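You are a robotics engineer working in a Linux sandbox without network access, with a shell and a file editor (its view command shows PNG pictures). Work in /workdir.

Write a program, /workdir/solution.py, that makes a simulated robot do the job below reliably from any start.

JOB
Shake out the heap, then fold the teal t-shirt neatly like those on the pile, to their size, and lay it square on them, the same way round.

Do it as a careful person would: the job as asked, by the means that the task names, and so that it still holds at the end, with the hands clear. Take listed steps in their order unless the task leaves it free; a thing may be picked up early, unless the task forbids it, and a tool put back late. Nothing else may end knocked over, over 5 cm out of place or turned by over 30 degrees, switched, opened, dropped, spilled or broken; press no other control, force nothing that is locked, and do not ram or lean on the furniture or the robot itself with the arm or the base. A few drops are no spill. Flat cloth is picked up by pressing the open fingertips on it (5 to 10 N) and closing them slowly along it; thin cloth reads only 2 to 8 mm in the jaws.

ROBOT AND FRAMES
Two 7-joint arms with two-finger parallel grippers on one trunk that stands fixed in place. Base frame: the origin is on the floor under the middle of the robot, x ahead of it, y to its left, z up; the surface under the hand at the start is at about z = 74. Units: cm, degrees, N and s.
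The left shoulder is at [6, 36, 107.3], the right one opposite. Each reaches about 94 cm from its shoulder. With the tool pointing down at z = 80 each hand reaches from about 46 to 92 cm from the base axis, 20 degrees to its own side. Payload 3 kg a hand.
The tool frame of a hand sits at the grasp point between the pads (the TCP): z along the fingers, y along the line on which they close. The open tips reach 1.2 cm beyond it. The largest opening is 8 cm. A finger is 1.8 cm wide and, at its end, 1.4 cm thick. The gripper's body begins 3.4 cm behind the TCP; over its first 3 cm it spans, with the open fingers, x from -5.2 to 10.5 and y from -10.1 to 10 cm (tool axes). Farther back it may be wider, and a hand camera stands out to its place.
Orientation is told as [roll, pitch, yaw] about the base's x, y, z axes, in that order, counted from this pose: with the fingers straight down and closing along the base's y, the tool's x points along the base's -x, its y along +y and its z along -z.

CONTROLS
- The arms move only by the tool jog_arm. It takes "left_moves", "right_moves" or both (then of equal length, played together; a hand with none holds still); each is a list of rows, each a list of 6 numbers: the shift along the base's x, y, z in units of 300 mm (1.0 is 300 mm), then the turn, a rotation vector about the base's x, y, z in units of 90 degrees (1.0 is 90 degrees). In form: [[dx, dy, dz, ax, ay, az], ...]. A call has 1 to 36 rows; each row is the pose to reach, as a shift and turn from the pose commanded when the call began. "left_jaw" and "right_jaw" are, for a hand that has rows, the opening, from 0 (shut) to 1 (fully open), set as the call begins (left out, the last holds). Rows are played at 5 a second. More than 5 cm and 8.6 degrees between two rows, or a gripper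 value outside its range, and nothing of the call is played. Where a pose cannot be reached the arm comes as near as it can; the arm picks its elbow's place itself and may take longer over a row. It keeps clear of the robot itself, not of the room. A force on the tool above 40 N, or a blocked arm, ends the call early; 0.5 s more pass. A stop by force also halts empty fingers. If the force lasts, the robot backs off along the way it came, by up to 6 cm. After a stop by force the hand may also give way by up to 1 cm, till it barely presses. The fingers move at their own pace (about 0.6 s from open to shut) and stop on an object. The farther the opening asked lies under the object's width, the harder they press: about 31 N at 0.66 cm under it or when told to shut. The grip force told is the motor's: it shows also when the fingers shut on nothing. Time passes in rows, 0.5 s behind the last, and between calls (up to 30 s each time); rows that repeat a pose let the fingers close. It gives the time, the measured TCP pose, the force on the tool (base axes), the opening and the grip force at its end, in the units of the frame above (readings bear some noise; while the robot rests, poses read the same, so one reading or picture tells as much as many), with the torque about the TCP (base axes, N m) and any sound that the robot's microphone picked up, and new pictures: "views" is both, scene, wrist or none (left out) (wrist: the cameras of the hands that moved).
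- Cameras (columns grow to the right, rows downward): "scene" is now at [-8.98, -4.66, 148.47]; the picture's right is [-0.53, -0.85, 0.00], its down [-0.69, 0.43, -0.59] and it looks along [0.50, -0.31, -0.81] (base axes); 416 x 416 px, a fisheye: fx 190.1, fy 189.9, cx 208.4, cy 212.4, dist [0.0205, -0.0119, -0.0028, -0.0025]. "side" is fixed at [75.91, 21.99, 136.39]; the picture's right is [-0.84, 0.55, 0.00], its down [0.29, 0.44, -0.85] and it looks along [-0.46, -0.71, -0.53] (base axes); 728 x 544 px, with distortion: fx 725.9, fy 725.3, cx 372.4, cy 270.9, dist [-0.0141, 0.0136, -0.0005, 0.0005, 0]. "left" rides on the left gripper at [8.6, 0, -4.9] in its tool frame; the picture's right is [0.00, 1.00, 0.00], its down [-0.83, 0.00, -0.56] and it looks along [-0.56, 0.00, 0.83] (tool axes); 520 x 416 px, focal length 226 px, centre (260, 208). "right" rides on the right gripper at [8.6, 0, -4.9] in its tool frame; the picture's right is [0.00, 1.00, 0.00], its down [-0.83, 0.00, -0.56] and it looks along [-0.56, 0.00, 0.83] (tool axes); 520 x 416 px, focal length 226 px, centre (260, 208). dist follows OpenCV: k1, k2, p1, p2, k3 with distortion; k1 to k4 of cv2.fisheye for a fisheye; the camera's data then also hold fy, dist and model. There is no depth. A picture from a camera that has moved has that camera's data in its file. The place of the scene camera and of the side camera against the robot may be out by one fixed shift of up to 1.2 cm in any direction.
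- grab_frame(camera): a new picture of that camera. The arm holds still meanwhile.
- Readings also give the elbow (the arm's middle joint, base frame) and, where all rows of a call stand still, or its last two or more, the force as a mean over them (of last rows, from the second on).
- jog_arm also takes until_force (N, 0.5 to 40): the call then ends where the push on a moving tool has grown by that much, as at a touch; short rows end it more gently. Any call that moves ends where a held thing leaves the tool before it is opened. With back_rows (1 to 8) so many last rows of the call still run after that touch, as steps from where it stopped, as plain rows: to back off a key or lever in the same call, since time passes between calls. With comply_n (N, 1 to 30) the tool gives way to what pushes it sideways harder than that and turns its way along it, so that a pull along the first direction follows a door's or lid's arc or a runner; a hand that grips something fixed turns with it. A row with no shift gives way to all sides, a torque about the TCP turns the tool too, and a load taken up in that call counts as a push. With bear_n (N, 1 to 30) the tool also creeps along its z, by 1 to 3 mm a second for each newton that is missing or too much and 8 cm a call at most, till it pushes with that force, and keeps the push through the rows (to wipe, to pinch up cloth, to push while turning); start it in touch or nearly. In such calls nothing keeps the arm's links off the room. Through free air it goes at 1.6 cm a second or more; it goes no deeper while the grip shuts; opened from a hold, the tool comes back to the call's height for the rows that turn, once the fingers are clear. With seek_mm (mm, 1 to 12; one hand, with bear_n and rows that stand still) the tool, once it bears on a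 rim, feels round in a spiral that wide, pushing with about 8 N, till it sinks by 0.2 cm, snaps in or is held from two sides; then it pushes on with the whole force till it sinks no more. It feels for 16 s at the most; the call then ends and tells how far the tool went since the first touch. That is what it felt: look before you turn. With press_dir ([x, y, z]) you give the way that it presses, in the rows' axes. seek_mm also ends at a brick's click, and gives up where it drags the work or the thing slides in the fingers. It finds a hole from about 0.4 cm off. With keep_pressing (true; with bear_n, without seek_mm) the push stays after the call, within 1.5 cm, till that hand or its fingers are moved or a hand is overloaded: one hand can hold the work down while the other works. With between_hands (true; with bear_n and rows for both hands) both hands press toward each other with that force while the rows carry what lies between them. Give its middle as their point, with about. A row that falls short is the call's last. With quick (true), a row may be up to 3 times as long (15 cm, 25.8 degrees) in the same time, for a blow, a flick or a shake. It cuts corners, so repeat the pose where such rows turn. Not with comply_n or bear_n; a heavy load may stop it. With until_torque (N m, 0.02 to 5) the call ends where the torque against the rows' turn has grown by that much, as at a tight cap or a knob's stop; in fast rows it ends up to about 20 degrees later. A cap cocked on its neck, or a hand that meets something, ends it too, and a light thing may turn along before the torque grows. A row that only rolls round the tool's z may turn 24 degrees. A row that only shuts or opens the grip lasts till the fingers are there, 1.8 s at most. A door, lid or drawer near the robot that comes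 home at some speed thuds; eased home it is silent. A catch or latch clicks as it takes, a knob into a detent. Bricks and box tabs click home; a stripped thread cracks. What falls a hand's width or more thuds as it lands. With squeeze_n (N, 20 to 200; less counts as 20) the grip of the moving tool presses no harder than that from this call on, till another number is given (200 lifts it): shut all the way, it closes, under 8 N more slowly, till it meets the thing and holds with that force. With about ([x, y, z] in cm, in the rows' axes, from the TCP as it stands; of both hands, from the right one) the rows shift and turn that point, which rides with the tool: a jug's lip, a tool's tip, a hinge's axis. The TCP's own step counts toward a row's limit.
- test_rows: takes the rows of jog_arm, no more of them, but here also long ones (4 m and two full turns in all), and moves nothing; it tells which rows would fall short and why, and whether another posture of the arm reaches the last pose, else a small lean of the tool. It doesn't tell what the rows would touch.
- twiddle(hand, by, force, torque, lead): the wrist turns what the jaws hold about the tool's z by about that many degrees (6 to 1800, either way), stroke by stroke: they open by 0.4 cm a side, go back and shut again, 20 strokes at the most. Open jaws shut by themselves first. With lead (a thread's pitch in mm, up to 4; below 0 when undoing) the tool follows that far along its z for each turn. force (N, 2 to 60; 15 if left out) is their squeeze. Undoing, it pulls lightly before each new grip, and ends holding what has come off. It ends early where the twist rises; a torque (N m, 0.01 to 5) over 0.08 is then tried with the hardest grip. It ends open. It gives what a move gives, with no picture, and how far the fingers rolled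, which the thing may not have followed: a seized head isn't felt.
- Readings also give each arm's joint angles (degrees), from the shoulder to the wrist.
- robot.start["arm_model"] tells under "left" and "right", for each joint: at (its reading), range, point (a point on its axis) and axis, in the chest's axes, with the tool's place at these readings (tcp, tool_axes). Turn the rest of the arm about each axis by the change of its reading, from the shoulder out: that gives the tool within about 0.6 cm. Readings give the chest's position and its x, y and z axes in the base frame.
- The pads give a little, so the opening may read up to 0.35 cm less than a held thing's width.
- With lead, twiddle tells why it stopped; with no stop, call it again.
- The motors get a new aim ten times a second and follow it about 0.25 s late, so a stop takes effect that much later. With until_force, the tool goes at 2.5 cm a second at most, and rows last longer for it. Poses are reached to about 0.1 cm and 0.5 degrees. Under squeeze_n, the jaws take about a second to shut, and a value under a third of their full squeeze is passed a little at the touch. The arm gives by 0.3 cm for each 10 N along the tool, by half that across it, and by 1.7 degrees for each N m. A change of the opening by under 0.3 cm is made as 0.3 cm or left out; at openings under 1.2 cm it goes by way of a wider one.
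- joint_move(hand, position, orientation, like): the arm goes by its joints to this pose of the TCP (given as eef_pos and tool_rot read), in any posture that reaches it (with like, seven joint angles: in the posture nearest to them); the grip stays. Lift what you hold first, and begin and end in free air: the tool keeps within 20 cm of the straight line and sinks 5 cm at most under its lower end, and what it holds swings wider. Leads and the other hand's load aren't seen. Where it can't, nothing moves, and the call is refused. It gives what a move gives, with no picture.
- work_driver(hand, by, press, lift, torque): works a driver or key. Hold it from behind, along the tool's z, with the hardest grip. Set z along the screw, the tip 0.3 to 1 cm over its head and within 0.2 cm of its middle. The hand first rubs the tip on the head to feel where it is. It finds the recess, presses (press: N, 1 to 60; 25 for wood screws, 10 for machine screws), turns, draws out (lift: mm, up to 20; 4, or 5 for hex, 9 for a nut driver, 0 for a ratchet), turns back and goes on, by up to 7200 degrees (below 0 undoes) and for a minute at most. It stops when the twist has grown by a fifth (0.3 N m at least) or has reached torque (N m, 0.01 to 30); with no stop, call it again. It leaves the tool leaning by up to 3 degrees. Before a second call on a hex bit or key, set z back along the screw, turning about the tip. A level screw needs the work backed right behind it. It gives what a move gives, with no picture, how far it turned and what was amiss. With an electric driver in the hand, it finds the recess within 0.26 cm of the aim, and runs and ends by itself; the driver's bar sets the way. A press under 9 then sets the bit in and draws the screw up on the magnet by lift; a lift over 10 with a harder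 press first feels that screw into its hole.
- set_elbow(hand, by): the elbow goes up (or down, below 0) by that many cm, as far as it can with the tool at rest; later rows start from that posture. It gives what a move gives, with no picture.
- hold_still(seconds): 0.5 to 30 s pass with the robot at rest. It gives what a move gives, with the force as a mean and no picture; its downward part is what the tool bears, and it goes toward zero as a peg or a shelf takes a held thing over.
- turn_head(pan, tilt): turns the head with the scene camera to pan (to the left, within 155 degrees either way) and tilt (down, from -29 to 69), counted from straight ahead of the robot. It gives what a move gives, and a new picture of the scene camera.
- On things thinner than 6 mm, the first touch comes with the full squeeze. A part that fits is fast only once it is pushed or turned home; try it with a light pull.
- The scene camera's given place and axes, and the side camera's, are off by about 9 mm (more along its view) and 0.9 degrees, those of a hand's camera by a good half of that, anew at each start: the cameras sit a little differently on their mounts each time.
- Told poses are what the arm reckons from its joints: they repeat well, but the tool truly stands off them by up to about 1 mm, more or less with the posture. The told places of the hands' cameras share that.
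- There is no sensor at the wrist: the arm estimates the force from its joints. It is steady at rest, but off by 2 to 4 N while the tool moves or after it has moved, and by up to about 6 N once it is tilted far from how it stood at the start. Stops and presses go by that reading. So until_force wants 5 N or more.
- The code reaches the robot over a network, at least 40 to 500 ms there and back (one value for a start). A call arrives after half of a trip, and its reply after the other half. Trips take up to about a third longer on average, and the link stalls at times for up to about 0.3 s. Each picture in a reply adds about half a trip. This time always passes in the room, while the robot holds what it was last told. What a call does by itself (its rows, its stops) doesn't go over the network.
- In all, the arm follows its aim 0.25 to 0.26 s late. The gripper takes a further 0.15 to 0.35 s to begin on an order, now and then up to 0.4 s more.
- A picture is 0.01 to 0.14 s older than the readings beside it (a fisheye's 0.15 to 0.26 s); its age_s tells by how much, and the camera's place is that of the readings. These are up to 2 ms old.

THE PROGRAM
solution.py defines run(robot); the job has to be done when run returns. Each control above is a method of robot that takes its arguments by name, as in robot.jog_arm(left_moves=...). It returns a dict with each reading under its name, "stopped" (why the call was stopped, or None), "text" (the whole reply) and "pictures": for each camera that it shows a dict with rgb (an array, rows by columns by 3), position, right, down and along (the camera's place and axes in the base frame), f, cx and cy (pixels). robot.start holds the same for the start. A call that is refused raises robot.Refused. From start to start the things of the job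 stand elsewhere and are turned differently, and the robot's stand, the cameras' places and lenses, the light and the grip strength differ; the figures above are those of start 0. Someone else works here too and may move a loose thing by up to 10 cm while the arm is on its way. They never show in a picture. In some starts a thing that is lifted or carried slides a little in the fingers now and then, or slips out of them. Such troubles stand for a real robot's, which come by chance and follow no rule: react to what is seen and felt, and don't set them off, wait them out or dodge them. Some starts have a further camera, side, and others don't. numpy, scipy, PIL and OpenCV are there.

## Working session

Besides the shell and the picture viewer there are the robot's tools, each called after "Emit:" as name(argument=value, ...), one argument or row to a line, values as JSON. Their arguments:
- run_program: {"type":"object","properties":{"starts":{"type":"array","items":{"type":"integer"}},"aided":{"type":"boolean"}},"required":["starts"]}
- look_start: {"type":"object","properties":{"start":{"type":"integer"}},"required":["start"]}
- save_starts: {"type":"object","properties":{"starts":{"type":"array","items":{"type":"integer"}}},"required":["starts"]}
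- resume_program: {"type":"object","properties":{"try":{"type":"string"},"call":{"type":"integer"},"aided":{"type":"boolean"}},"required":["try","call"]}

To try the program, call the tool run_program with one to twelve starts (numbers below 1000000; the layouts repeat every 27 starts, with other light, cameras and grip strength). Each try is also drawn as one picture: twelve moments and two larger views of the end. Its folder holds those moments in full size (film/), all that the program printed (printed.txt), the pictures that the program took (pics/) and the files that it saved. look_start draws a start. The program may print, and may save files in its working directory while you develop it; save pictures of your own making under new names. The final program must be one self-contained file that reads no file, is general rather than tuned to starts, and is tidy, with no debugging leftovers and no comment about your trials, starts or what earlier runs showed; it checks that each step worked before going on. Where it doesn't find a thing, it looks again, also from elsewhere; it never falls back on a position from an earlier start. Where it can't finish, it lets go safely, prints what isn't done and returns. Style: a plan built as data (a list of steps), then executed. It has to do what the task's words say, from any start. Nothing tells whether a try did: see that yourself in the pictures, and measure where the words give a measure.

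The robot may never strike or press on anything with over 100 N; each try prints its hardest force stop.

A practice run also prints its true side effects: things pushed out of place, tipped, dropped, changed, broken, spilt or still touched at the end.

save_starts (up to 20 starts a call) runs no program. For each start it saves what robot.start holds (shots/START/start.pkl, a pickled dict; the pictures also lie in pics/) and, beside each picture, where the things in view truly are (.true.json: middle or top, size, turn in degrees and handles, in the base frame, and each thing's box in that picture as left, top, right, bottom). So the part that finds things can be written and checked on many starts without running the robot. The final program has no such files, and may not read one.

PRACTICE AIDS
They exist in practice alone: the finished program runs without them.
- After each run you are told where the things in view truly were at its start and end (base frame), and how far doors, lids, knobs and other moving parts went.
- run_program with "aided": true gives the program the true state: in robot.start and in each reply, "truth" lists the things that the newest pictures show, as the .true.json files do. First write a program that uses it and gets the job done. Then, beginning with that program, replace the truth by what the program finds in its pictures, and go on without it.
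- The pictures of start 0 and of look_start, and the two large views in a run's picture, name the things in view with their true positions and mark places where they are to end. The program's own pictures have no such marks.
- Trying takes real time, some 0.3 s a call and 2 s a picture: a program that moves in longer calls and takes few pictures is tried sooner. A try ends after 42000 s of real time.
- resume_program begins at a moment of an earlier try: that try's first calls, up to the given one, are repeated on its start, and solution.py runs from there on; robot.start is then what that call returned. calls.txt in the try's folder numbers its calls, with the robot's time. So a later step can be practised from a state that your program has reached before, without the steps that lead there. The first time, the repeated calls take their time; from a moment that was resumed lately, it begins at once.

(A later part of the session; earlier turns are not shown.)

View /tmp/n21.png

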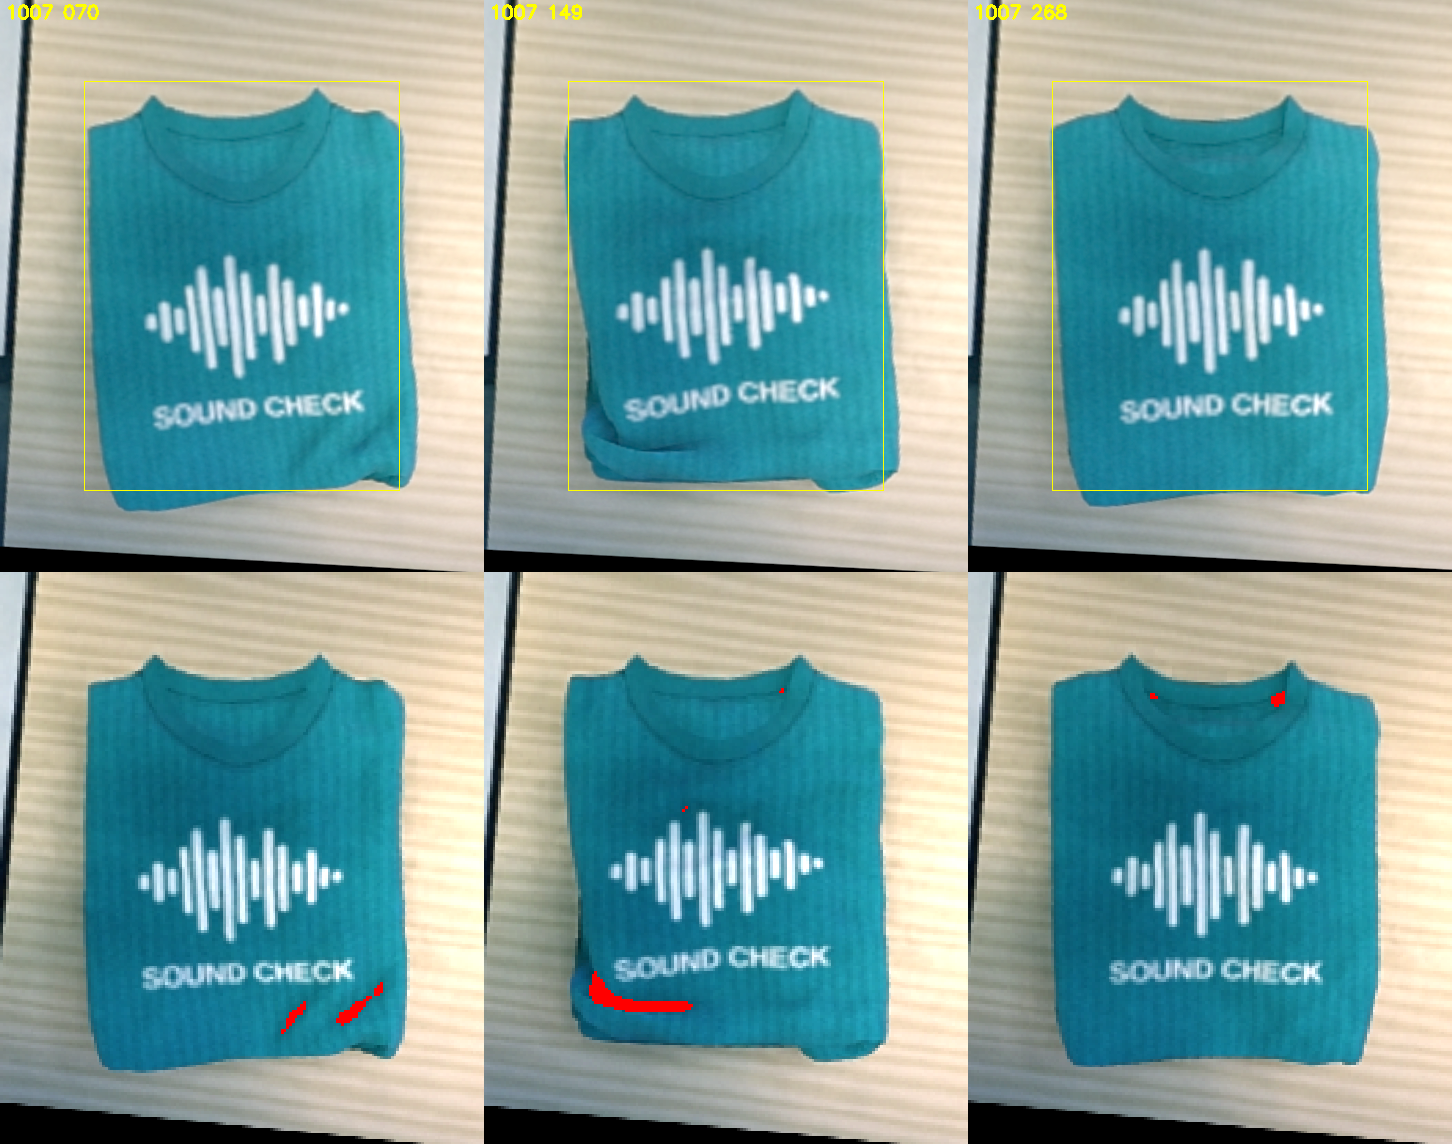

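View /tmp/n22.png

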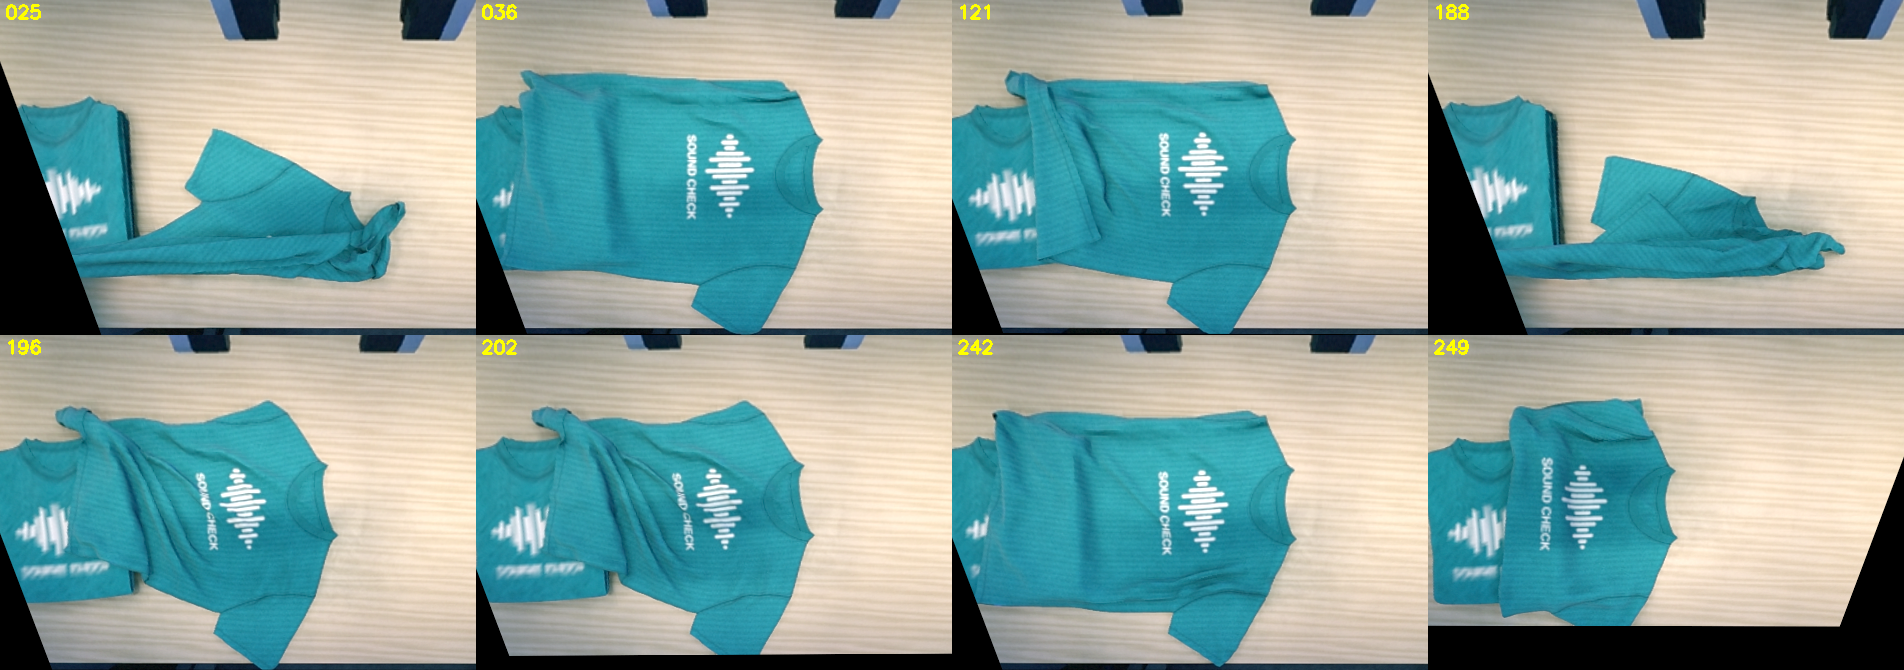

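```bash
cd /workdir && cmp solution.py dev/main_036.py && echo same && wc -l solution.py && ls runs | tail -15
```

```text
same
1104 solution.py
035_start6
035_start7
035_start9
036_start1000
036_start1001
036_start1002
036_start1003
036_start1004
036_start1005
036_start1006
036_start1007
036_start1008
036_start1009
036_start1010
036_start1011
```

```bash
cd /workdir && sed -n 1,420p solution.py
```

```text
"""Shakes out a heaped t-shirt, folds it like those on the pile and lays it on them.

The right hand lifts the shirt by a tip and the left hand catches its lowest corner. Held so,
it is shaken and laid down, which bares a shoulder. Held by that shoulder and the hem, it is
spread flat, and turned over if need be. Lifted across its middle and laid back, it has its hem
folded under. Pinched along one side and laid on the pile in a U, it has both sides folded under.
Each step of PLAN checks its result, and names the step to go back to if it did not work out.

Units are cm, degrees and N, in the robot's base frame. "Near" and "far" are seen from the robot.
"""
import math
import time
from collections import namedtuple
from contextlib import suppress

import cv2
import numpy as np
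from scipy import ndimage
from scipy.optimize import minimize
from scipy.signal import find_peaks
from scipy.spatial.transform import Rotation, Slerp

# The robot.
HANDS = ("left", "right")
SIDE = {"left": 1, "right": -1}
SHOULDER = {"left": np.array([6, 36, 107.3]), "right": np.array([6, -36, 107.3])}
NEAREST = 29.5                  # to its shoulder that a hand stands upright on the table
FINGERTIP = 1.2                 # how far the tips reach beyond the TCP
CLOTH_IN_JAWS = (0.07, 2.0)     # openings that mean a hold on cloth
TUCK = 2.4                      # cloth that a pinch gathers on either side of its ridge
INWARD = 1.8                    # how far a pinch that failed moves onto the cloth
CALM = 5.5                      # rows of one swing of the hanging shirt

# The workplace.
TABLE = 74.05
TABLE_NEAR_EDGE = 20
PILE_TOP = TABLE + 3.75
FOLDED_TOP = PILE_TOP + 2.5
HANG_AXIS = np.array([42.0, -28.0])     # both hands reach this vertical, one high and one low
CATCH_HEIGHT = 91
CATCHES = [(3.8, 1.5), (2.3, 1.5), (2.3, 3.5), (4.6, 0)]    # above and beyond a hanging tip, go by go
PER_CM = 4                      # cells of a map

# The shirt's pattern. Its top edge is given as distances from the middle and drops below the
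# collar's two points.
TOP_EDGE = np.array([[0, 3, 5, 7.2, 9, 12, 14, 17, 21, 24, 28, 32, 35.6],
                     [1.75, 1.45, 0.85, 0.2, 1.6, 2.9, 3.8, 5.15, 6.9, 8.5, 11, 13.3, 15.9]])
UNDER_ARM = [(-28.2, 29.0), (-26.9, 26.4)]      # the outline on from there, in the collar's frame
HALF_BODY = 23.7
BODY_LENGTH = 66.8

# Spreading.
SHOULDER_HOLD = (-8.0, 18.0)    # where the shirt is held, in the collar's frame
SPREAD_HEADING = -95
SPREAD_GAP = 7.3                # from the pile to the line of the cross fold

# The cross fold, which takes the hem under.
CROSS_HOLD = {"left": -19.5, "right": 16.0}     # its pinches, from the shirt's middle
CROSS_ALLOWANCE = {"left": 1.0, "right": 0.0}   # their distance from the collar, over the pile's length
CROSS_SHIFT = 15.5              # how far it is carried towards the pile
CROSS_DRAG = 3.5                # how far it is then drawn on, which pulls both layers smooth

# The side folds.
SIDE_HOLD = {"left": 2.3, "right": 9.2}         # their pinches, from the cross fold and from the collar
SIDE_ALLOWANCE = 0.3            # cloth that goes into the bend
ALL_LAYERS = 0.58               # the opening above which a pinch holds the hem as well as the chest
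STRETCH = 0.8                   # how far the hands part to keep the fold line taut
OVERSHOOT = 1.2                 # how far beyond the pile's edge the shirt is let down

# Patting.
PAT_HEIGHT = 1.3                # of the fingertips above the pile
PAT_INSET = 2.8                 # from its edges

# What passes as neat, and how long to keep trying.
MOST_OVERHANG = 2.3
MOST_ASKEW = (2.2, 6)           # to the side, and in degrees
MOST_CREASED = 5.5              # square cm
MAX_SETBACKS = 12
ONE_GO = 200                    # seconds on the robot's clock that a fresh start takes
MAX_SECONDS = 38000             # of real time


class Setback(Exception):
    """A step did not work out."""


# ---------------------------------------------------------------- geometry

TOOL_DOWN = np.diag([-1.0, 1.0, -1.0])


def unit(vector):
    return np.asarray(vector, float) / np.linalg.norm(vector)


def at(place, height):
    return np.array([place[0], place[1], height], float)


def along(degrees):
    return np.array([math.cos(math.radians(degrees)), math.sin(math.radians(degrees))])


def heading_of(vector):
    return math.degrees(math.atan2(vector[1], vector[0]))


def distance(a, b):
    return float(np.linalg.norm(np.subtract(a, b)))


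def aim(azimuth, tilt, spin=0):
    """Fingers down, then tilted towards an azimuth and spun about their own axis."""
    return Rotation.from_euler("ZYZ", [azimuth, -tilt, spin], degrees=True).as_matrix() @ TOOL_DOWN


def grip(yaw, azimuth=0, tilt=0):
    """Fingers down and closing across the yaw, then tilted towards an azimuth."""
    return aim(azimuth, tilt, yaw - azimuth)


def tilted(rotation, azimuth, tilt):
    return Rotation.from_rotvec(at(along(azimuth - 90), 0) * math.radians(tilt)).as_matrix() @ rotation


def turn_between(start, end):
    return Rotation.from_matrix(end @ start.T).as_rotvec(degrees=True)


class Frame:
    """A place and a heading on the table; its coordinates count ahead and to the left."""

    def __init__(self, origin, heading):
        self.origin, self.heading = np.array(origin, float), heading
        self.axes = np.array([along(heading), along(heading + 90)])
        self.ahead, self.left = self.axes

    def point(self, ahead, left):
        return self.origin + ahead * self.ahead + left * self.left

    def local(self, points):
        return (np.asarray(points) - self.origin) @ self.axes.T

    def square(self, reach):
        """A grid of points about the origin."""
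        marks = np.arange(-reach, reach, 1 / PER_CM)
        return np.dstack(np.meshgrid(marks, marks, indexing="ij")) @ self.axes + self.origin


class Pile(Frame):
    """The folded shirts: their middle, the heading of their collars, their size and their print."""

    def __init__(self, origin, heading, width, length, motif=None):
        super().__init__(origin, heading)
        self.width, self.length, self.motif = width, length, motif

    def hides(self, points):
        """Which points of a top view from the right may show the pile."""
        ahead, left = np.moveaxis(self.local(points), -1, 0)
        return (abs(ahead) < self.length / 2 + 6) & (left > -self.width / 2 - 2)

    def overhang(self, points):
        return (abs(self.local(points)) - [self.length / 2, self.width / 2]).max(-1)


# ---------------------------------------------------------------- seeing

class Camera:
    """A picture of a hand's camera, whose told place is off by `error` along its own axes."""

    def __init__(self, picture, error=(0, 0, 0)):
        self.rgb = picture["rgb"]
        self.axes = np.array([picture["right"], picture["down"], picture["along"]], float)
        self.position = np.array(picture["position"], float) - error @ self.axes
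        self.focal, self.centre = picture["f"], np.array([picture["cx"], picture["cy"]])

    def sample(self, image, points):
        """The image's values where it shows a grid of points."""
        local = (points - self.position) @ self.axes.T
        pixels = local[..., :2] / np.maximum(local[..., 2:], 1e-3) * self.focal + self.centre
        return cv2.remap(image, pixels.astype(np.float32), None, cv2.INTER_LINEAR)

    def chart(self, grid, height):
        """The picture as a map of a level grid of points."""
        return self.sample(self.rgb, np.dstack([grid, np.full(grid.shape[:2], height)]))


def channels(rgb):
    return np.moveaxis(cv2.GaussianBlur(rgb.astype(np.float32), (0, 0), 1.0), -1, 0)


def redness(rgb):
    """Red over green: low on the cloth, about 1 on its print and on the table."""
    red, green, _ = channels(rgb)
    return np.minimum((red + 2) / (green + 2), 1)


def is_teal(rgb, most_red):
    _, green, blue = channels(rgb)
    return (redness(rgb) < most_red) & (blue < 2.1 * green) & (blue > 0.72 * green)


def shaded_cloth(rgb):
    """Cloth that is seen from below, where its folds are all but black."""
    red, green, blue = channels(rgb)
    return is_teal(rgb, 0.4) | ((green < 10) & (red < 0.6 * green + 0.5) & (blue < green + 3))


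def lit_cloth(rgb):
    """Tells cloth from the table, its shadows and the dark floor, by the cloth's colour in this light."""
    sure = is_teal(rgb, 0.5) & (rgb[..., 1] > 30)
    if not sure.any():
        return sure
    bright = rgb[..., 1] > 0.33 * np.median(rgb[sure, 1])
    return ndimage.binary_opening(is_teal(rgb, np.median(redness(rgb)[sure]) + 0.4) & bright)


def largest_part(mask, weight=1):
    labels, count = ndimage.label(mask)
    if count == 0:
        return mask
    return labels == 1 + np.argmax(ndimage.sum(mask * weight, labels, range(1, count + 1)))


class TopView:
    """The teal cloth on the table, as a map at a given height."""

    CORNER, SIZE = np.array([10, -125]), (92, 158)

    def __init__(self, camera, height, beside=None):
        self.grid = self.CORNER + np.indices([n * PER_CM for n in self.SIZE]).transpose(1, 2, 0) / PER_CM
        self.teal = lit_cloth(camera.chart(self.grid, height)) & (self.grid[..., 0] > TABLE_NEAR_EDGE)
        self.mask = ndimage.binary_fill_holes(self.teal)
        if beside is not None:
            self.mask = largest_part(self.mask & ~beside.hides(self.grid))
        self.area = self.mask.sum() / PER_CM ** 2
        self.field = (ndimage.distance_transform_edt(~self.mask)
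                      - ndimage.distance_transform_edt(self.mask)) / PER_CM
        self.outline = self.grid[self.mask & ~ndimage.binary_erosion(self.mask)]

    def read(self, layer, points):
        cells = np.moveaxis((np.asarray(points) - self.CORNER) * PER_CM, -1, 0)
        return ndimage.map_coordinates(layer, cells, order=1, mode="nearest")

    def outside(self, points):
        """How far points lie outside the cloth; below zero on it."""
        return self.read(self.field, points)

    def edge(self, start, direction):
        """How far the cloth goes on from a point of it, or None."""
        steps = np.arange(0, 30, 0.1)
        off = self.outside(start + steps[:, None] * direction) > 0
        return steps[off.argmax()] if off.any() and not off[0] else None

    def print_middle(self, collar):
        """The middle of the print on the chest, or None if no print shows."""
        chest = np.mgrid[-31:-11:0.25, -13:13:0.25].reshape(2, -1).T @ collar.axes + collar.origin
        ink = self.read((self.mask & ~self.teal).astype(float), chest)
        return ink @ chest / ink.sum() if ink.mean() > 0.03 else None


class Shape:
    """A stretch of outline, with the cloth to its left, that can be fitted to a top view."""

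    def __init__(self, corners, spacing=0.7):
        corners = np.array(corners, float)
        run = np.r_[0, np.cumsum(np.linalg.norm(np.diff(corners, axis=0), axis=1))]
        marks = np.arange(0, run[-1], spacing)
        self.points = np.stack([np.interp(marks, run, column) for column in corners.T], -1)
        tangent = np.gradient(ndimage.uniform_filter1d(self.points, 5, axis=0, mode="nearest"), axis=0)
        self.outward = tangent[:, ::-1] * [1, -1] / np.linalg.norm(tangent, axis=1)[:, None]

    def misfit(self, view, poses):
        """From 0 for a perfect match to above 1, for poses given as x, y and heading."""
        poses = np.asarray(poses, float)
        cos, sin = np.cos(np.radians(poses[..., 2])), np.sin(np.radians(poses[..., 2]))
        axes = np.stack([np.stack([cos, sin], -1), np.stack([-sin, cos], -1)], -2)
        points, outward = self.points @ axes + poses[..., None, :2], self.outward @ axes
        return (np.minimum(abs(view.outside(points)), 1)
                + 0.3 * (view.outside(points - 2 * outward) > 0)
                + 0.3 * (view.outside(points + 2 * outward) < 0)).mean(-1)

    def fit(self, view, poses, worst):
        """The best frame near any of the poses, or None if it fits too badly."""
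        if not poses:
            return None
        poses = np.array(poses)
        misfits = np.concatenate([self.misfit(view, poses[i:i + 2000]) for i in range(0, len(poses), 2000)])
        simplex = np.vstack([np.zeros(3), np.diag([0.6, 0.6, 3])])
        best = min((minimize(lambda pose: self.misfit(view, pose), poses[i], method="Nelder-Mead",
                             options=dict(initial_simplex=poses[i] + simplex, xatol=0.03, fatol=0.002))
                    for i in np.argsort(misfits)[:5]), key=lambda result: result.fun)
        return Frame(best.x[:2], (best.x[2] + 180) % 360 - 180) if best.fun < worst else None


def top_edge(right, left):
    """The shirt's top edge between two distances to the left of the collar's middle."""
    marks = np.r_[-TOP_EDGE[0][:0:-1], TOP_EDGE[0]]
    marks = np.r_[right, marks[(marks > right) & (marks < left)], left]
    return np.stack([-np.interp(abs(marks), *TOP_EDGE), marks], -1)


def folded_shape(width, length):
    collar = top_edge(-width / 2, width / 2) + [length / 2, 0]
    return Shape([*collar, (-length / 2, width / 2), (-length / 2, -width / 2), collar[0]], 1.0)


def locate_collar(view, corners, anchor, expected, radius, worst):
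    """The collar's frame, between its two points and heading away from the hem.

    It is found by a stretch of the shirt's outline, of which the anchor point has to show.
    """
    poses = []
    for heading in expected.heading + np.arange(-28, 29, 4):
        places = view.outline - Frame((0, 0), heading).point(*anchor)
        poses += [(*place, heading) for place in places[np.linalg.norm(places - expected.origin, axis=1) < radius]]
    return Shape(corners).fit(view, poses, worst)


def locate_shoulder(camera, pile):
    """The collar's frame of the shaken shirt, by the sleeve that lies flat; None if none does."""
    edge = top_edge(10, TOP_EDGE[0][-1])
    view = TopView(camera, TABLE + 0.4, pile)
    return locate_collar(view, [*edge, *UNDER_ARM], edge[-1], Frame([48, -75], -52), radius=22, worst=0.3)


def locate_pile(camera):
    """Fits a folded shirt to the picture, then measures it from edge to edge."""
    view = TopView(camera, PILE_TOP - 0.7)
    deep = view.grid[::4, ::4][view.field[::4, ::4] < -11.5]
    poses = [(*place, heading) for place in deep[::1 + len(deep) // 150] for heading in range(-180, 180, 6)]
    frame = folded_shape(28, 35.5).fit(view, poses, 0.6)
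    if frame is None:
        return None

    def reach(direction, starts):
        found = [view.edge(frame.point(*start), direction) for start in starts]
        found = [value for value in found if value is not None]
        return np.median(found) if found else np.nan

    sides = [(ahead, 0) for ahead in range(-14, 13, 2)]
    left, right = reach(frame.left, sides), reach(-frame.left, sides)
    fold = reach(-frame.ahead, [(0, left) for left in range(-10, 11, 2)])
    neck = reach(frame.ahead, [(0, left) for left in (-1, 0, 1)]) + TOP_EDGE[1][0]
    if np.isnan(left + right + fold + neck):
        return None
    return Pile(frame.point((neck - fold) / 2, (left - right) / 2), frame.heading, left + right, neck + fold)


def locate_print(camera, pile, height):
    """The frame of a shirt on or near the pile, found by the pile's print; None if none shows."""
    best, found = 0.7, None
    for turn in range(-24, 25):
        frame = Frame(pile.origin, pile.heading + turn)
        scores = cv2.matchTemplate(redness(camera.chart(frame.square(23), height)), pile.motif, cv2.TM_CCOEFF_NORMED)
        if scores.max() > best:
            shift = np.subtract(np.unravel_index(scores.argmax(), scores.shape), len(scores) // 2) / PER_CM
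            best, found = scores.max(), Frame(frame.point(*shift), frame.heading)
    return found


def relocate_pile(camera, pile):
    """The pile where it lies now, in case it was moved."""
    frame = locate_print(camera, pile, PILE_TOP)
    if frame is None or (distance(frame.origin, pile.origin) < 1.3 and abs(frame.heading - pile.heading) < 3.5):
        return pile
    return Pile(frame.origin, frame.heading, pile.width, pile.length, pile.motif)


def survey_top(camera, pile):
    """The points that the cloth on the pile covers, and the area of its creases."""
    grid = pile.square(26)
    rgb = camera.chart(grid, FOLDED_TOP - 0.5)
    teal = lit_cloth(rgb)
    cloth = largest_part(ndimage.binary_fill_holes(teal))
    plain = ndimage.binary_erosion(cloth & teal, iterations=7)
    shade = np.log(cv2.GaussianBlur(rgb[..., 1].astype(np.float32), (0, 0), 1.2) + 5)
    creased = cv2.morphologyEx(shade, cv2.MORPH_BLACKHAT, np.ones((9, 9))) > 0.12
    return grid[cloth], (creased & plain).sum() / PER_CM ** 2


def locate_tips(view, pile):
    """Where the cloth sticks out, farthest first, as frames on it that head outwards.

    Of cloth that is drawn out into a rope only the flaps count, since lifting one unwraps it.
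    The bunched tip of a heap is taken near its end; flat cloth needs room for both fingers.
    """
    if view.area < 100:
        return []
    cells = view.grid[view.mask]
    spreads, axes = np.linalg.eigh(np.cov(cells.T))
    if spreads[1] > 2.2 * spreads[0]:
        axes = axes[:, :1]
    size = 5 if view.area < 550 else 9
    outline = view.outline[pile.local(view.outline)[:, 1] < -pile.width / 2 - 7.5]
    outline = outline[(np.linalg.norm(outline - SHOULDER["right"][:2], axis=1) < 78) & (outline[:, 0] > 25)]
    pointed = 1 - ndimage.gaussian_filter(view.mask.astype(float), 3 * PER_CM)
    tips = []
    while len(outline) and len(tips) < 3:
        reach = np.linalg.norm((outline - cells.mean(0)) @ axes, axis=1)
        tip = outline[(reach * view.read(pointed, outline)).argmax()]
        root = cells[np.linalg.norm(cells - tip, axis=1) < size].mean(0)
        out = root - SHOULDER["right"][:2]
        tips.append(Frame(root + max(NEAREST - np.linalg.norm(out), 0) * unit(out), heading_of(tip - root)))
        outline = outline[np.linalg.norm(outline - tip, axis=1) > 12]
    return tips


def locate_chest(camera, planned):
    """The collar's frame near a planned one, and whether the print shows; None if it isn't flat."""
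    view = TopView(camera, TABLE + 0.6)
    collar = locate_collar(view, top_edge(-14, 11), (-TOP_EDGE[1][0], 0), planned, radius=14, worst=0.5)
    if collar is None:
        return None
    middle = view.print_middle(collar)
    heading = collar.heading if middle is None else heading_of(collar.origin - middle)
    collar = Frame(collar.origin, np.clip(heading, planned.heading - 5, planned.heading + 5))
    if view.outside([collar.point(-29, -18), collar.point(-29, 14)]).max() > 0:
        return None
    return collar, middle is not None
```

```bash
cd /workdir && sed -n 420,780p solution.py
```

```text
    return collar, middle is not None


def hanging_tips(camera):
    """Rays to the downward tips of the cloth that hangs about the hang axis."""
    reach = distance(HANG_AXIS, camera.position[:2])
    forward = at(unit(HANG_AXIS - camera.position[:2]), 0)
    across, up = np.meshgrid(np.arange(-24, 24, 0.2), np.arange(-0.2 * reach, reach, 0.2))
    rays = reach * forward + across[..., None] * np.cross([0, 0, 1], forward) + up[..., None] * [0, 0, 1]
    mask = camera.sample(shaded_cloth(camera.rgb).astype(np.float32), camera.position + rays) > 0.5
    mask = ndimage.binary_opening(ndimage.binary_closing(mask, iterations=2), iterations=2)
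    mask = largest_part(mask, up > 0.25 * reach)
    if mask.sum() < 500:
        return []
    lowest = np.where(mask.any(0), mask.argmax(0), len(mask))
    tips = []
    for column in find_peaks(-ndimage.gaussian_filter1d(lowest.astype(float), 2), prominence=7)[0]:
        row = min(lowest[max(column - 3, 0):column + 4].min(), len(mask) - 1)
        labels = ndimage.label(mask[row:row + 10])[0]
        if labels[:, column].any():
            middle = np.nonzero(labels == labels[:, column].max())[1].mean()
            tips.append(unit(rays[row, round(middle)]))
    return tips


def locate_lowest_tip(first, second):
    """The lowest tip of the hanging cloth, from two pictures; None if they show none."""
    rays = hanging_tips(second)
    if not rays:
        return None
    ray = min(rays, key=lambda tip: tip[2])
    axis = distance(HANG_AXIS, second.position[:2]) / np.linalg.norm(ray[:2])
    gap, reach = 2.5, axis - 5
    for other in hanging_tips(first):
        lengths = np.linalg.lstsq(np.c_[ray, -other], first.position - second.position, rcond=None)[0]
        apart = distance(second.position + lengths[0] * ray, first.position + lengths[1] * other)
        if apart < gap and abs(lengths[0] - axis) < 14:
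            gap, reach = apart, lengths[0]
    return second.position + reach * ray


# ---------------------------------------------------------------- moving

class Arms:
    """The robot, with its latest readings and pictures."""

    def __init__(self, robot):
        self.robot, self.readings, self.cameras = robot, robot.start, {}
        self.camera_errors = {hand: np.zeros(3) for hand in HANDS}

    def call(self, control, **arguments):
        self.readings = getattr(self.robot, control)(**arguments)
        pictures = self.readings.get("pictures") or {}
        self.cameras = {hand: Camera(pictures[hand], self.camera_errors[hand]) for hand in HANDS if hand in pictures}

    def position(self, hand):
        return np.array(self.readings[hand + "_eef_pos"], float)

    def pose(self, hand):
        turn = Rotation.from_euler("xyz", self.readings[hand + "_tool_rot"], degrees=True)
        return self.position(hand), turn.as_matrix() @ TOOL_DOWN

    def holds(self, hand):
        return CLOTH_IN_JAWS[0] < self.readings[hand + "_opening"] < CLOTH_IN_JAWS[1]

    def span(self):
        return distance(self.position("left"), self.position("right"))

    def twisted(self, hand):
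        """Whether the upper arm has rolled so far that the hand will lose its reach."""
        return abs(self.readings[hand + "_joint angles"][2]) > 40

    def clear_elbow(self):
        """Raises the right elbow if it has swung over towards the left arm."""
        base = SHOULDER["right"][:2]
        arm = Frame(base, heading_of(self.position("right")[:2] - base))
        if arm.local(self.readings["right_elbow"][:2])[1] > 4.5:
            self.call("set_elbow", hand="right", by=15)

    def unwind(self, hand, position, tilt):
        """Takes an empty hand to a place by its joints, into the posture that it began in."""
        try:
            self.call("joint_move", hand=hand, position=list(map(float, position)), orientation=[0, tilt, 0],
                      like=list(self.robot.start[hand + "_joint angles"]))
        except self.robot.Refused as refusal:
            print(f"The {hand} arm keeps its posture: {refusal}")

    def jog(self, rows, jaw, options):
        """Plays poses for one or both hands in one call."""
        arguments = dict(options)
        for hand, poses in rows.items():
            position, rotation = self.pose(hand)
            arguments[hand + "_moves"] = [[*map(float, (place - position) / 30),
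                                           *map(float, turn_between(rotation, turn) / 90)]
                                          for place, turn in poses]
            if max(map(step_between, [(position, rotation)] + poses, poses)) > 4.9:
                arguments["quick"] = True
            if jaw is not None:
                arguments[hand + "_jaw"] = jaw
        self.call("jog_arm", **arguments)

    def follow(self, rows, jaw, options):
        """Plays poses, goes on where a row fell short, and checks that no hold was lost."""
        holding = [hand for hand in rows if self.holds(hand) and jaw is None]
        by_feel = "bear_n" in options or "until_force" in options
        shortfalls = 0
        while True:
            count = len(next(iter(rows.values())))
            played = min(count, 36)
            self.jog({hand: poses[:played] for hand, poses in rows.items()}, jaw, options)
            if any(not self.holds(hand) for hand in holding):
                raise Setback("the shirt slipped out of the fingers")
            if by_feel:
                return
            if self.readings.get("stopped"):
                raise Setback(f"the arm was stopped ({self.readings['stopped']})")
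            off = np.max([[step_between(self.pose(hand), pose) for pose in poses[:played]]
                          for hand, poses in rows.items()], axis=0)
            if off[-1] < 2.5 and played == count:
                return
            if off[-1] >= 2.5:
                shortfalls += 1
                if shortfalls > 5:
                    raise Setback("an arm cannot reach where it should go")
                self.clear_elbow()
                played = min(int(off.argmin()) + 1, count - 1)
            rest = Motion(self, *rows).to(speed=8, ramp=1, **{hand: poses[played] for hand, poses in rows.items()})
            rows = {hand: rest.poses[hand][1:] + poses[played + 1:] for hand, poses in rows.items()}


def step_between(start, end, degrees_per_cm=1.72):
    """The length of a step between two poses, be it a shift or a turn."""
    return max(distance(start[0], end[0]), np.linalg.norm(turn_between(start[1], end[1])) / degrees_per_cm)


def eased(hand, position, rotation):
    """Leans the hand where its wrist would come too near to its own shoulder."""
    for _ in range(40):
        fingers = rotation[:, 2]
        wrist = position - 20.7 * fingers - SHOULDER[hand]
        axis = np.cross(wrist, fingers)
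        if math.hypot(wrist @ fingers, np.linalg.norm(axis) - 8.8) >= 23:
            break
        rotation = Rotation.from_rotvec(0.02 * unit(axis)).as_matrix() @ rotation
    return position, rotation


class Motion:
    """A chain of poses, one a row, for one hand or both."""

    def __init__(self, arms, *hands):
        self.arms = arms
        self.poses = {hand: [arms.pose(hand)] for hand in hands or HANDS}

    def to(self, speed=11, ramp=2.5, **targets):
        """Goes through one pose or a list of them for each hand; a rotation of None is kept.

        The speed is in cm a row. It builds up and dies down over `ramp` rows, which leaves
        hanging cloth at rest if that is the time of one swing.
        """
        targets = {hand: way if isinstance(way, list) else [way] for hand, way in targets.items()}
        legs = max(map(len, targets.values()))
        ways = {}
        for hand, poses in self.poses.items():
            way = ways[hand] = [poses[-1]]
            for position, rotation in targets.get(hand, []):
                way.append((np.array(position, float), way[-1][1] if rotation is None else rotation))
            way += [way[-1]] * (legs + 1 - len(way))
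        lengths = [max(1e-3, *(step_between(way[i], way[i + 1], 2 if speed > 4.8 else 1.7) for way in ways.values()))
                   for i in range(legs)]
        run = np.r_[0, np.cumsum(lengths)]
        count = math.ceil(run[-1] / speed)
        window = np.clip(ramp - np.arange(math.ceil(ramp)), 0, 1) / ramp
        marks = np.clip(np.arange(1, count + len(window))[:, None] - np.arange(len(window)), 0, count)
        marks = marks / count * run[-1]
        for hand, way in ways.items():
            positions = [np.interp(marks, run, column) @ window for column in np.transpose([p for p, _ in way])]
            rotations = Slerp(run, Rotation.from_matrix([r for _, r in way]))(np.minimum(marks @ window, run[-1]))
            self.poses[hand] += zip(np.transpose(positions), rotations.as_matrix())
        return self

    def through(self, *stations, **pace):
        """Goes through stations that each give a pose for every hand."""
        return self.to(**{hand: [station[hand] for station in stations] for hand in self.poses}, **pace)

    def rise(self, height, **pace):
        return self.to(**{hand: (poses[-1][0] + [0, 0, height], None) for hand, poses in self.poses.items()}, **pace)

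    def back(self, length, **pace):
        """Draws the fingers back along themselves."""
        return self.to(**{hand: (poses[-1][0] - length * poses[-1][1][:, 2], None)
                          for hand, poses in self.poses.items()}, **pace)

    def shake(self, height):
        for poses in self.poses.values():
            position, rotation = poses[-1]
            poses += [(position + [0, 0, height], rotation), (position, rotation)] * 2
        return self

    def wait(self, rows):
        for poses in self.poses.values():
            poses += [poses[-1]] * rows
        return self

    def play(self, jaw=None, **options):
        rows = {hand: [eased(hand, *pose) for pose in poses[1:]] for hand, poses in self.poses.items()}
        self.arms.follow(rows, jaw, options)


# ---------------------------------------------------------------- handling cloth

LOOK_TILT = 15
LOOK_DOWN = aim(0, -LOOK_TILT)
LEFT_PARKED = ([40, 24, 116], LOOK_DOWN)


def pinch(arms, poses, centre=None, unsure=0.0, enough=lambda hand: True):
    """Pinches up cloth with each hand at its pose, which is given on the cloth's surface.

    Where the surface may be higher by `unsure`, the fingers feel their way down from there.
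    A hand that comes up empty, or at first without `enough`, spreads the cloth again and has
    another go: harder, and nearer to the `centre` of the cloth or to the other hand.
    """
    def above(height):
        return {hand: (poses[hand][0] + [0, 0, FINGERTIP + height], poses[hand][1]) for hand in hands}

    hands = list(poses)
    if centre is None:
        centre = (poses["left"][0] + poses["right"][0])[:2] / 2
    Motion(arms, *hands).through(above(9)).through(above(1.1 + unsure), speed=4, ramp=2).wait(1).play(jaw=1)
    for attempt, force in enumerate((8, 9, 10)):
        for hand in hands if unsure else []:
            Motion(arms, hand).through(above(1.1), speed=0.4, ramp=1).play(until_force=8)
        Motion(arms, *hands).wait(8).play(bear_n=force)
        Motion(arms, *hands).wait(1).play(jaw=0, bear_n=force)
        hands = [hand for hand in poses if not arms.holds(hand) or not (attempt or enough(hand))]
        if not hands:
            return
        poses = {hand: (place + at(INWARD * unit(centre - place[:2]), 0), turn)
                 for hand, (place, turn) in poses.items()}
        Motion(arms, *hands).wait(6).play(jaw=1, bear_n=force)
        retreat = Motion(arms, *hands).rise(2.5, speed=2, ramp=1)
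        retreat.through(above(2.5 + unsure), above(1.1 + unsure), speed=3, ramp=1).play()
    raise Setback("the fingers did not get hold of the cloth")


def tauten(arms, most, force):
    """Draws the hands apart till the cloth between them is taut, and gives their distance."""
    if most > 0.5:
        goal = arms.position("right") + most * unit(arms.position("right") - arms.position("left"))
        Motion(arms, "right").to(speed=0.5, ramp=1, right=(goal, None)).play(until_force=force)
    return arms.span()


def let_go(arms, *hands, back):
    """Opens the hands a little and draws them out of the cloth."""
    return Motion(arms, *hands).wait(3).back(back, speed=4 if back < 6 else 11)


def look_down(arms, motion, **places):
    """Ends a motion with the hands' cameras above some places, and takes their pictures."""
    motion.to(**{hand: (place, LOOK_DOWN) for hand, place in places.items()}).wait(1).play(jaw=0.45, views="wrist")
    return arms.cameras


def search(arms, hand, places, locate, camera=None):
    """Looks for something in a picture at hand, then from each of the places; None if in vain."""
    found = locate(camera) if camera else None
    for place in places:
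        if found:
            break
        found = locate(look_down(arms, Motion(arms, hand), **{hand: place})[hand])
    return found


def find_chest(arms, camera, planned):
    """The collar's frame of the shirt that was just laid down, and whether it lies face up."""
    found = search(arms, "right", [at(planned.point(-6, -12), 120)],
                   lambda picture: locate_chest(picture, planned), camera)
    if not found:
        raise Setback("the shirt does not lie flat")
    return found


def hang_pose(height):
    azimuth, tilt = np.interp(height, [145, 166], [70, 80]), np.interp(height, [112, 145, 166], [0, 55, 80])
    return at(HANG_AXIS, height), grip(np.interp(height, [112, 145], [80, azimuth]), azimuth, tilt)


def watch_pose(azimuth):
    """Where the left hand looks at the lower end of the hanging shirt."""
    return at(HANG_AXIS - 27 * along(azimuth), 100), aim(azimuth, 60)


def regroup(arms):
    """Lifts the empty hands clear and straightens their arms."""
    for hand, place in (("left", LEFT_PARKED[0]), ("right", [48, -68, 122])):
        if not arms.holds(hand):
            if arms.position(hand)[2] < 100:
                with suppress(Setback):
                    Motion(arms, hand).wait(2).rise(14).play(jaw=1)
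            arms.unwind(hand, place, LOOK_TILT)


def put_down(arms):
    """The left hand draws what it holds off the pile, lowers it and lets go."""
    if arms.position("right")[1] > -60:
        look_down(arms, Motion(arms, "right").rise(8), right=[48, -72, 124])
    height = np.clip(arms.position("left")[2], 92, 125)
    way = [([40, -34, height], aim(-70, 40)), ([40, -38, 86], None)]
    Motion(arms, "left").to(speed=7, left=way).play()
    let_go(arms, "left", back=7).to(left=LEFT_PARKED).play(jaw=0.45)


def pick_up(job):
    """Pinches the shirt where it sticks out most; if it lies wholly on the pile, by the collar."""
    arms, pile = job.arms, job.pile
    tips = search(arms, "right", [[54, -50, 122], [50, -78, 130], [48, -40, 134]],
                  lambda camera: locate_tips(TopView(camera, TABLE + 0.7, pile), pile))
    if tips:
        tip = tips[job.missed_tips % len(tips)]
        pose, centre = (at(tip.origin, TABLE), grip((tip.heading + 30) % 180 - 30)), tip.point(-10, 0)
    elif job.near_pile:
        pose, centre = (at(pile.point(pile.length / 2 - 3.8, -5.5), PILE_TOP), grip(pile.heading)), pile.origin
    else:
        raise Setback("the shirt is nowhere to be seen")
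    try:
        pinch(arms, {"right": pose}, centre, unsure=5.5)
    except Setback:
        job.missed_tips += 1
        raise


def cross_line(pile):
    """Where the spread shirt's middle is to lie: just clear of the pile, in reach of both hands."""
    frame = Frame([max(62, pile.origin[0] + 3), 0], SPREAD_HEADING)
    corners = [pile.point(end * pile.length / 2, -pile.width / 2) for end in (-1, 1)]
    return Frame(frame.point(frame.local(corners)[:, 0].max() + SPREAD_GAP, 0), SPREAD_HEADING)


def lay_sideways(job):
    """Hangs the shirt by one side, shakes it and lays it down, moving away from the robot.

    The hands begin at a hem corner (left) and a shoulder (right). This turns over a shirt that
    was taken by its near side.
    """
    arms, pile = job.arms, job.pile
    line = cross_line(pile)
    span = BODY_LENGTH + SHOULDER_HOLD[0] - 6.4
    shoulder = pile.length + SHOULDER_HOLD[0]
    hem, side = 2 * HALF_BODY - 4, HALF_BODY + SHOULDER_HOLD[1] - TUCK

    def station(out_left, out_right, up_left=0, up_right=0, lean=20):
        left, right = hem - out_left + up_left, side - out_right + up_right
        run = math.sqrt(span ** 2 - (left - right) ** 2 - (out_left - out_right) ** 2)
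        places = line.point(shoulder - run, out_left - HALF_BODY), line.point(shoulder, out_right - HALF_BODY)
        return {"left": (at(places[0], TABLE + left), grip(line.heading, -40, lean)),
                "right": (at(places[1], TABLE + right), grip(line.heading + 10, -35, lean))}

    lifted = {"left": ([38, -27, 106], grip(-75, -65, 40)), "right": ([54, -68, 102], grip(-60))}
    clear_of_pile = {"left": ([43, -33, 124], grip(-80, -65, 45)), "right": ([48, -80, 124], grip(-75, -35, 20))}
```

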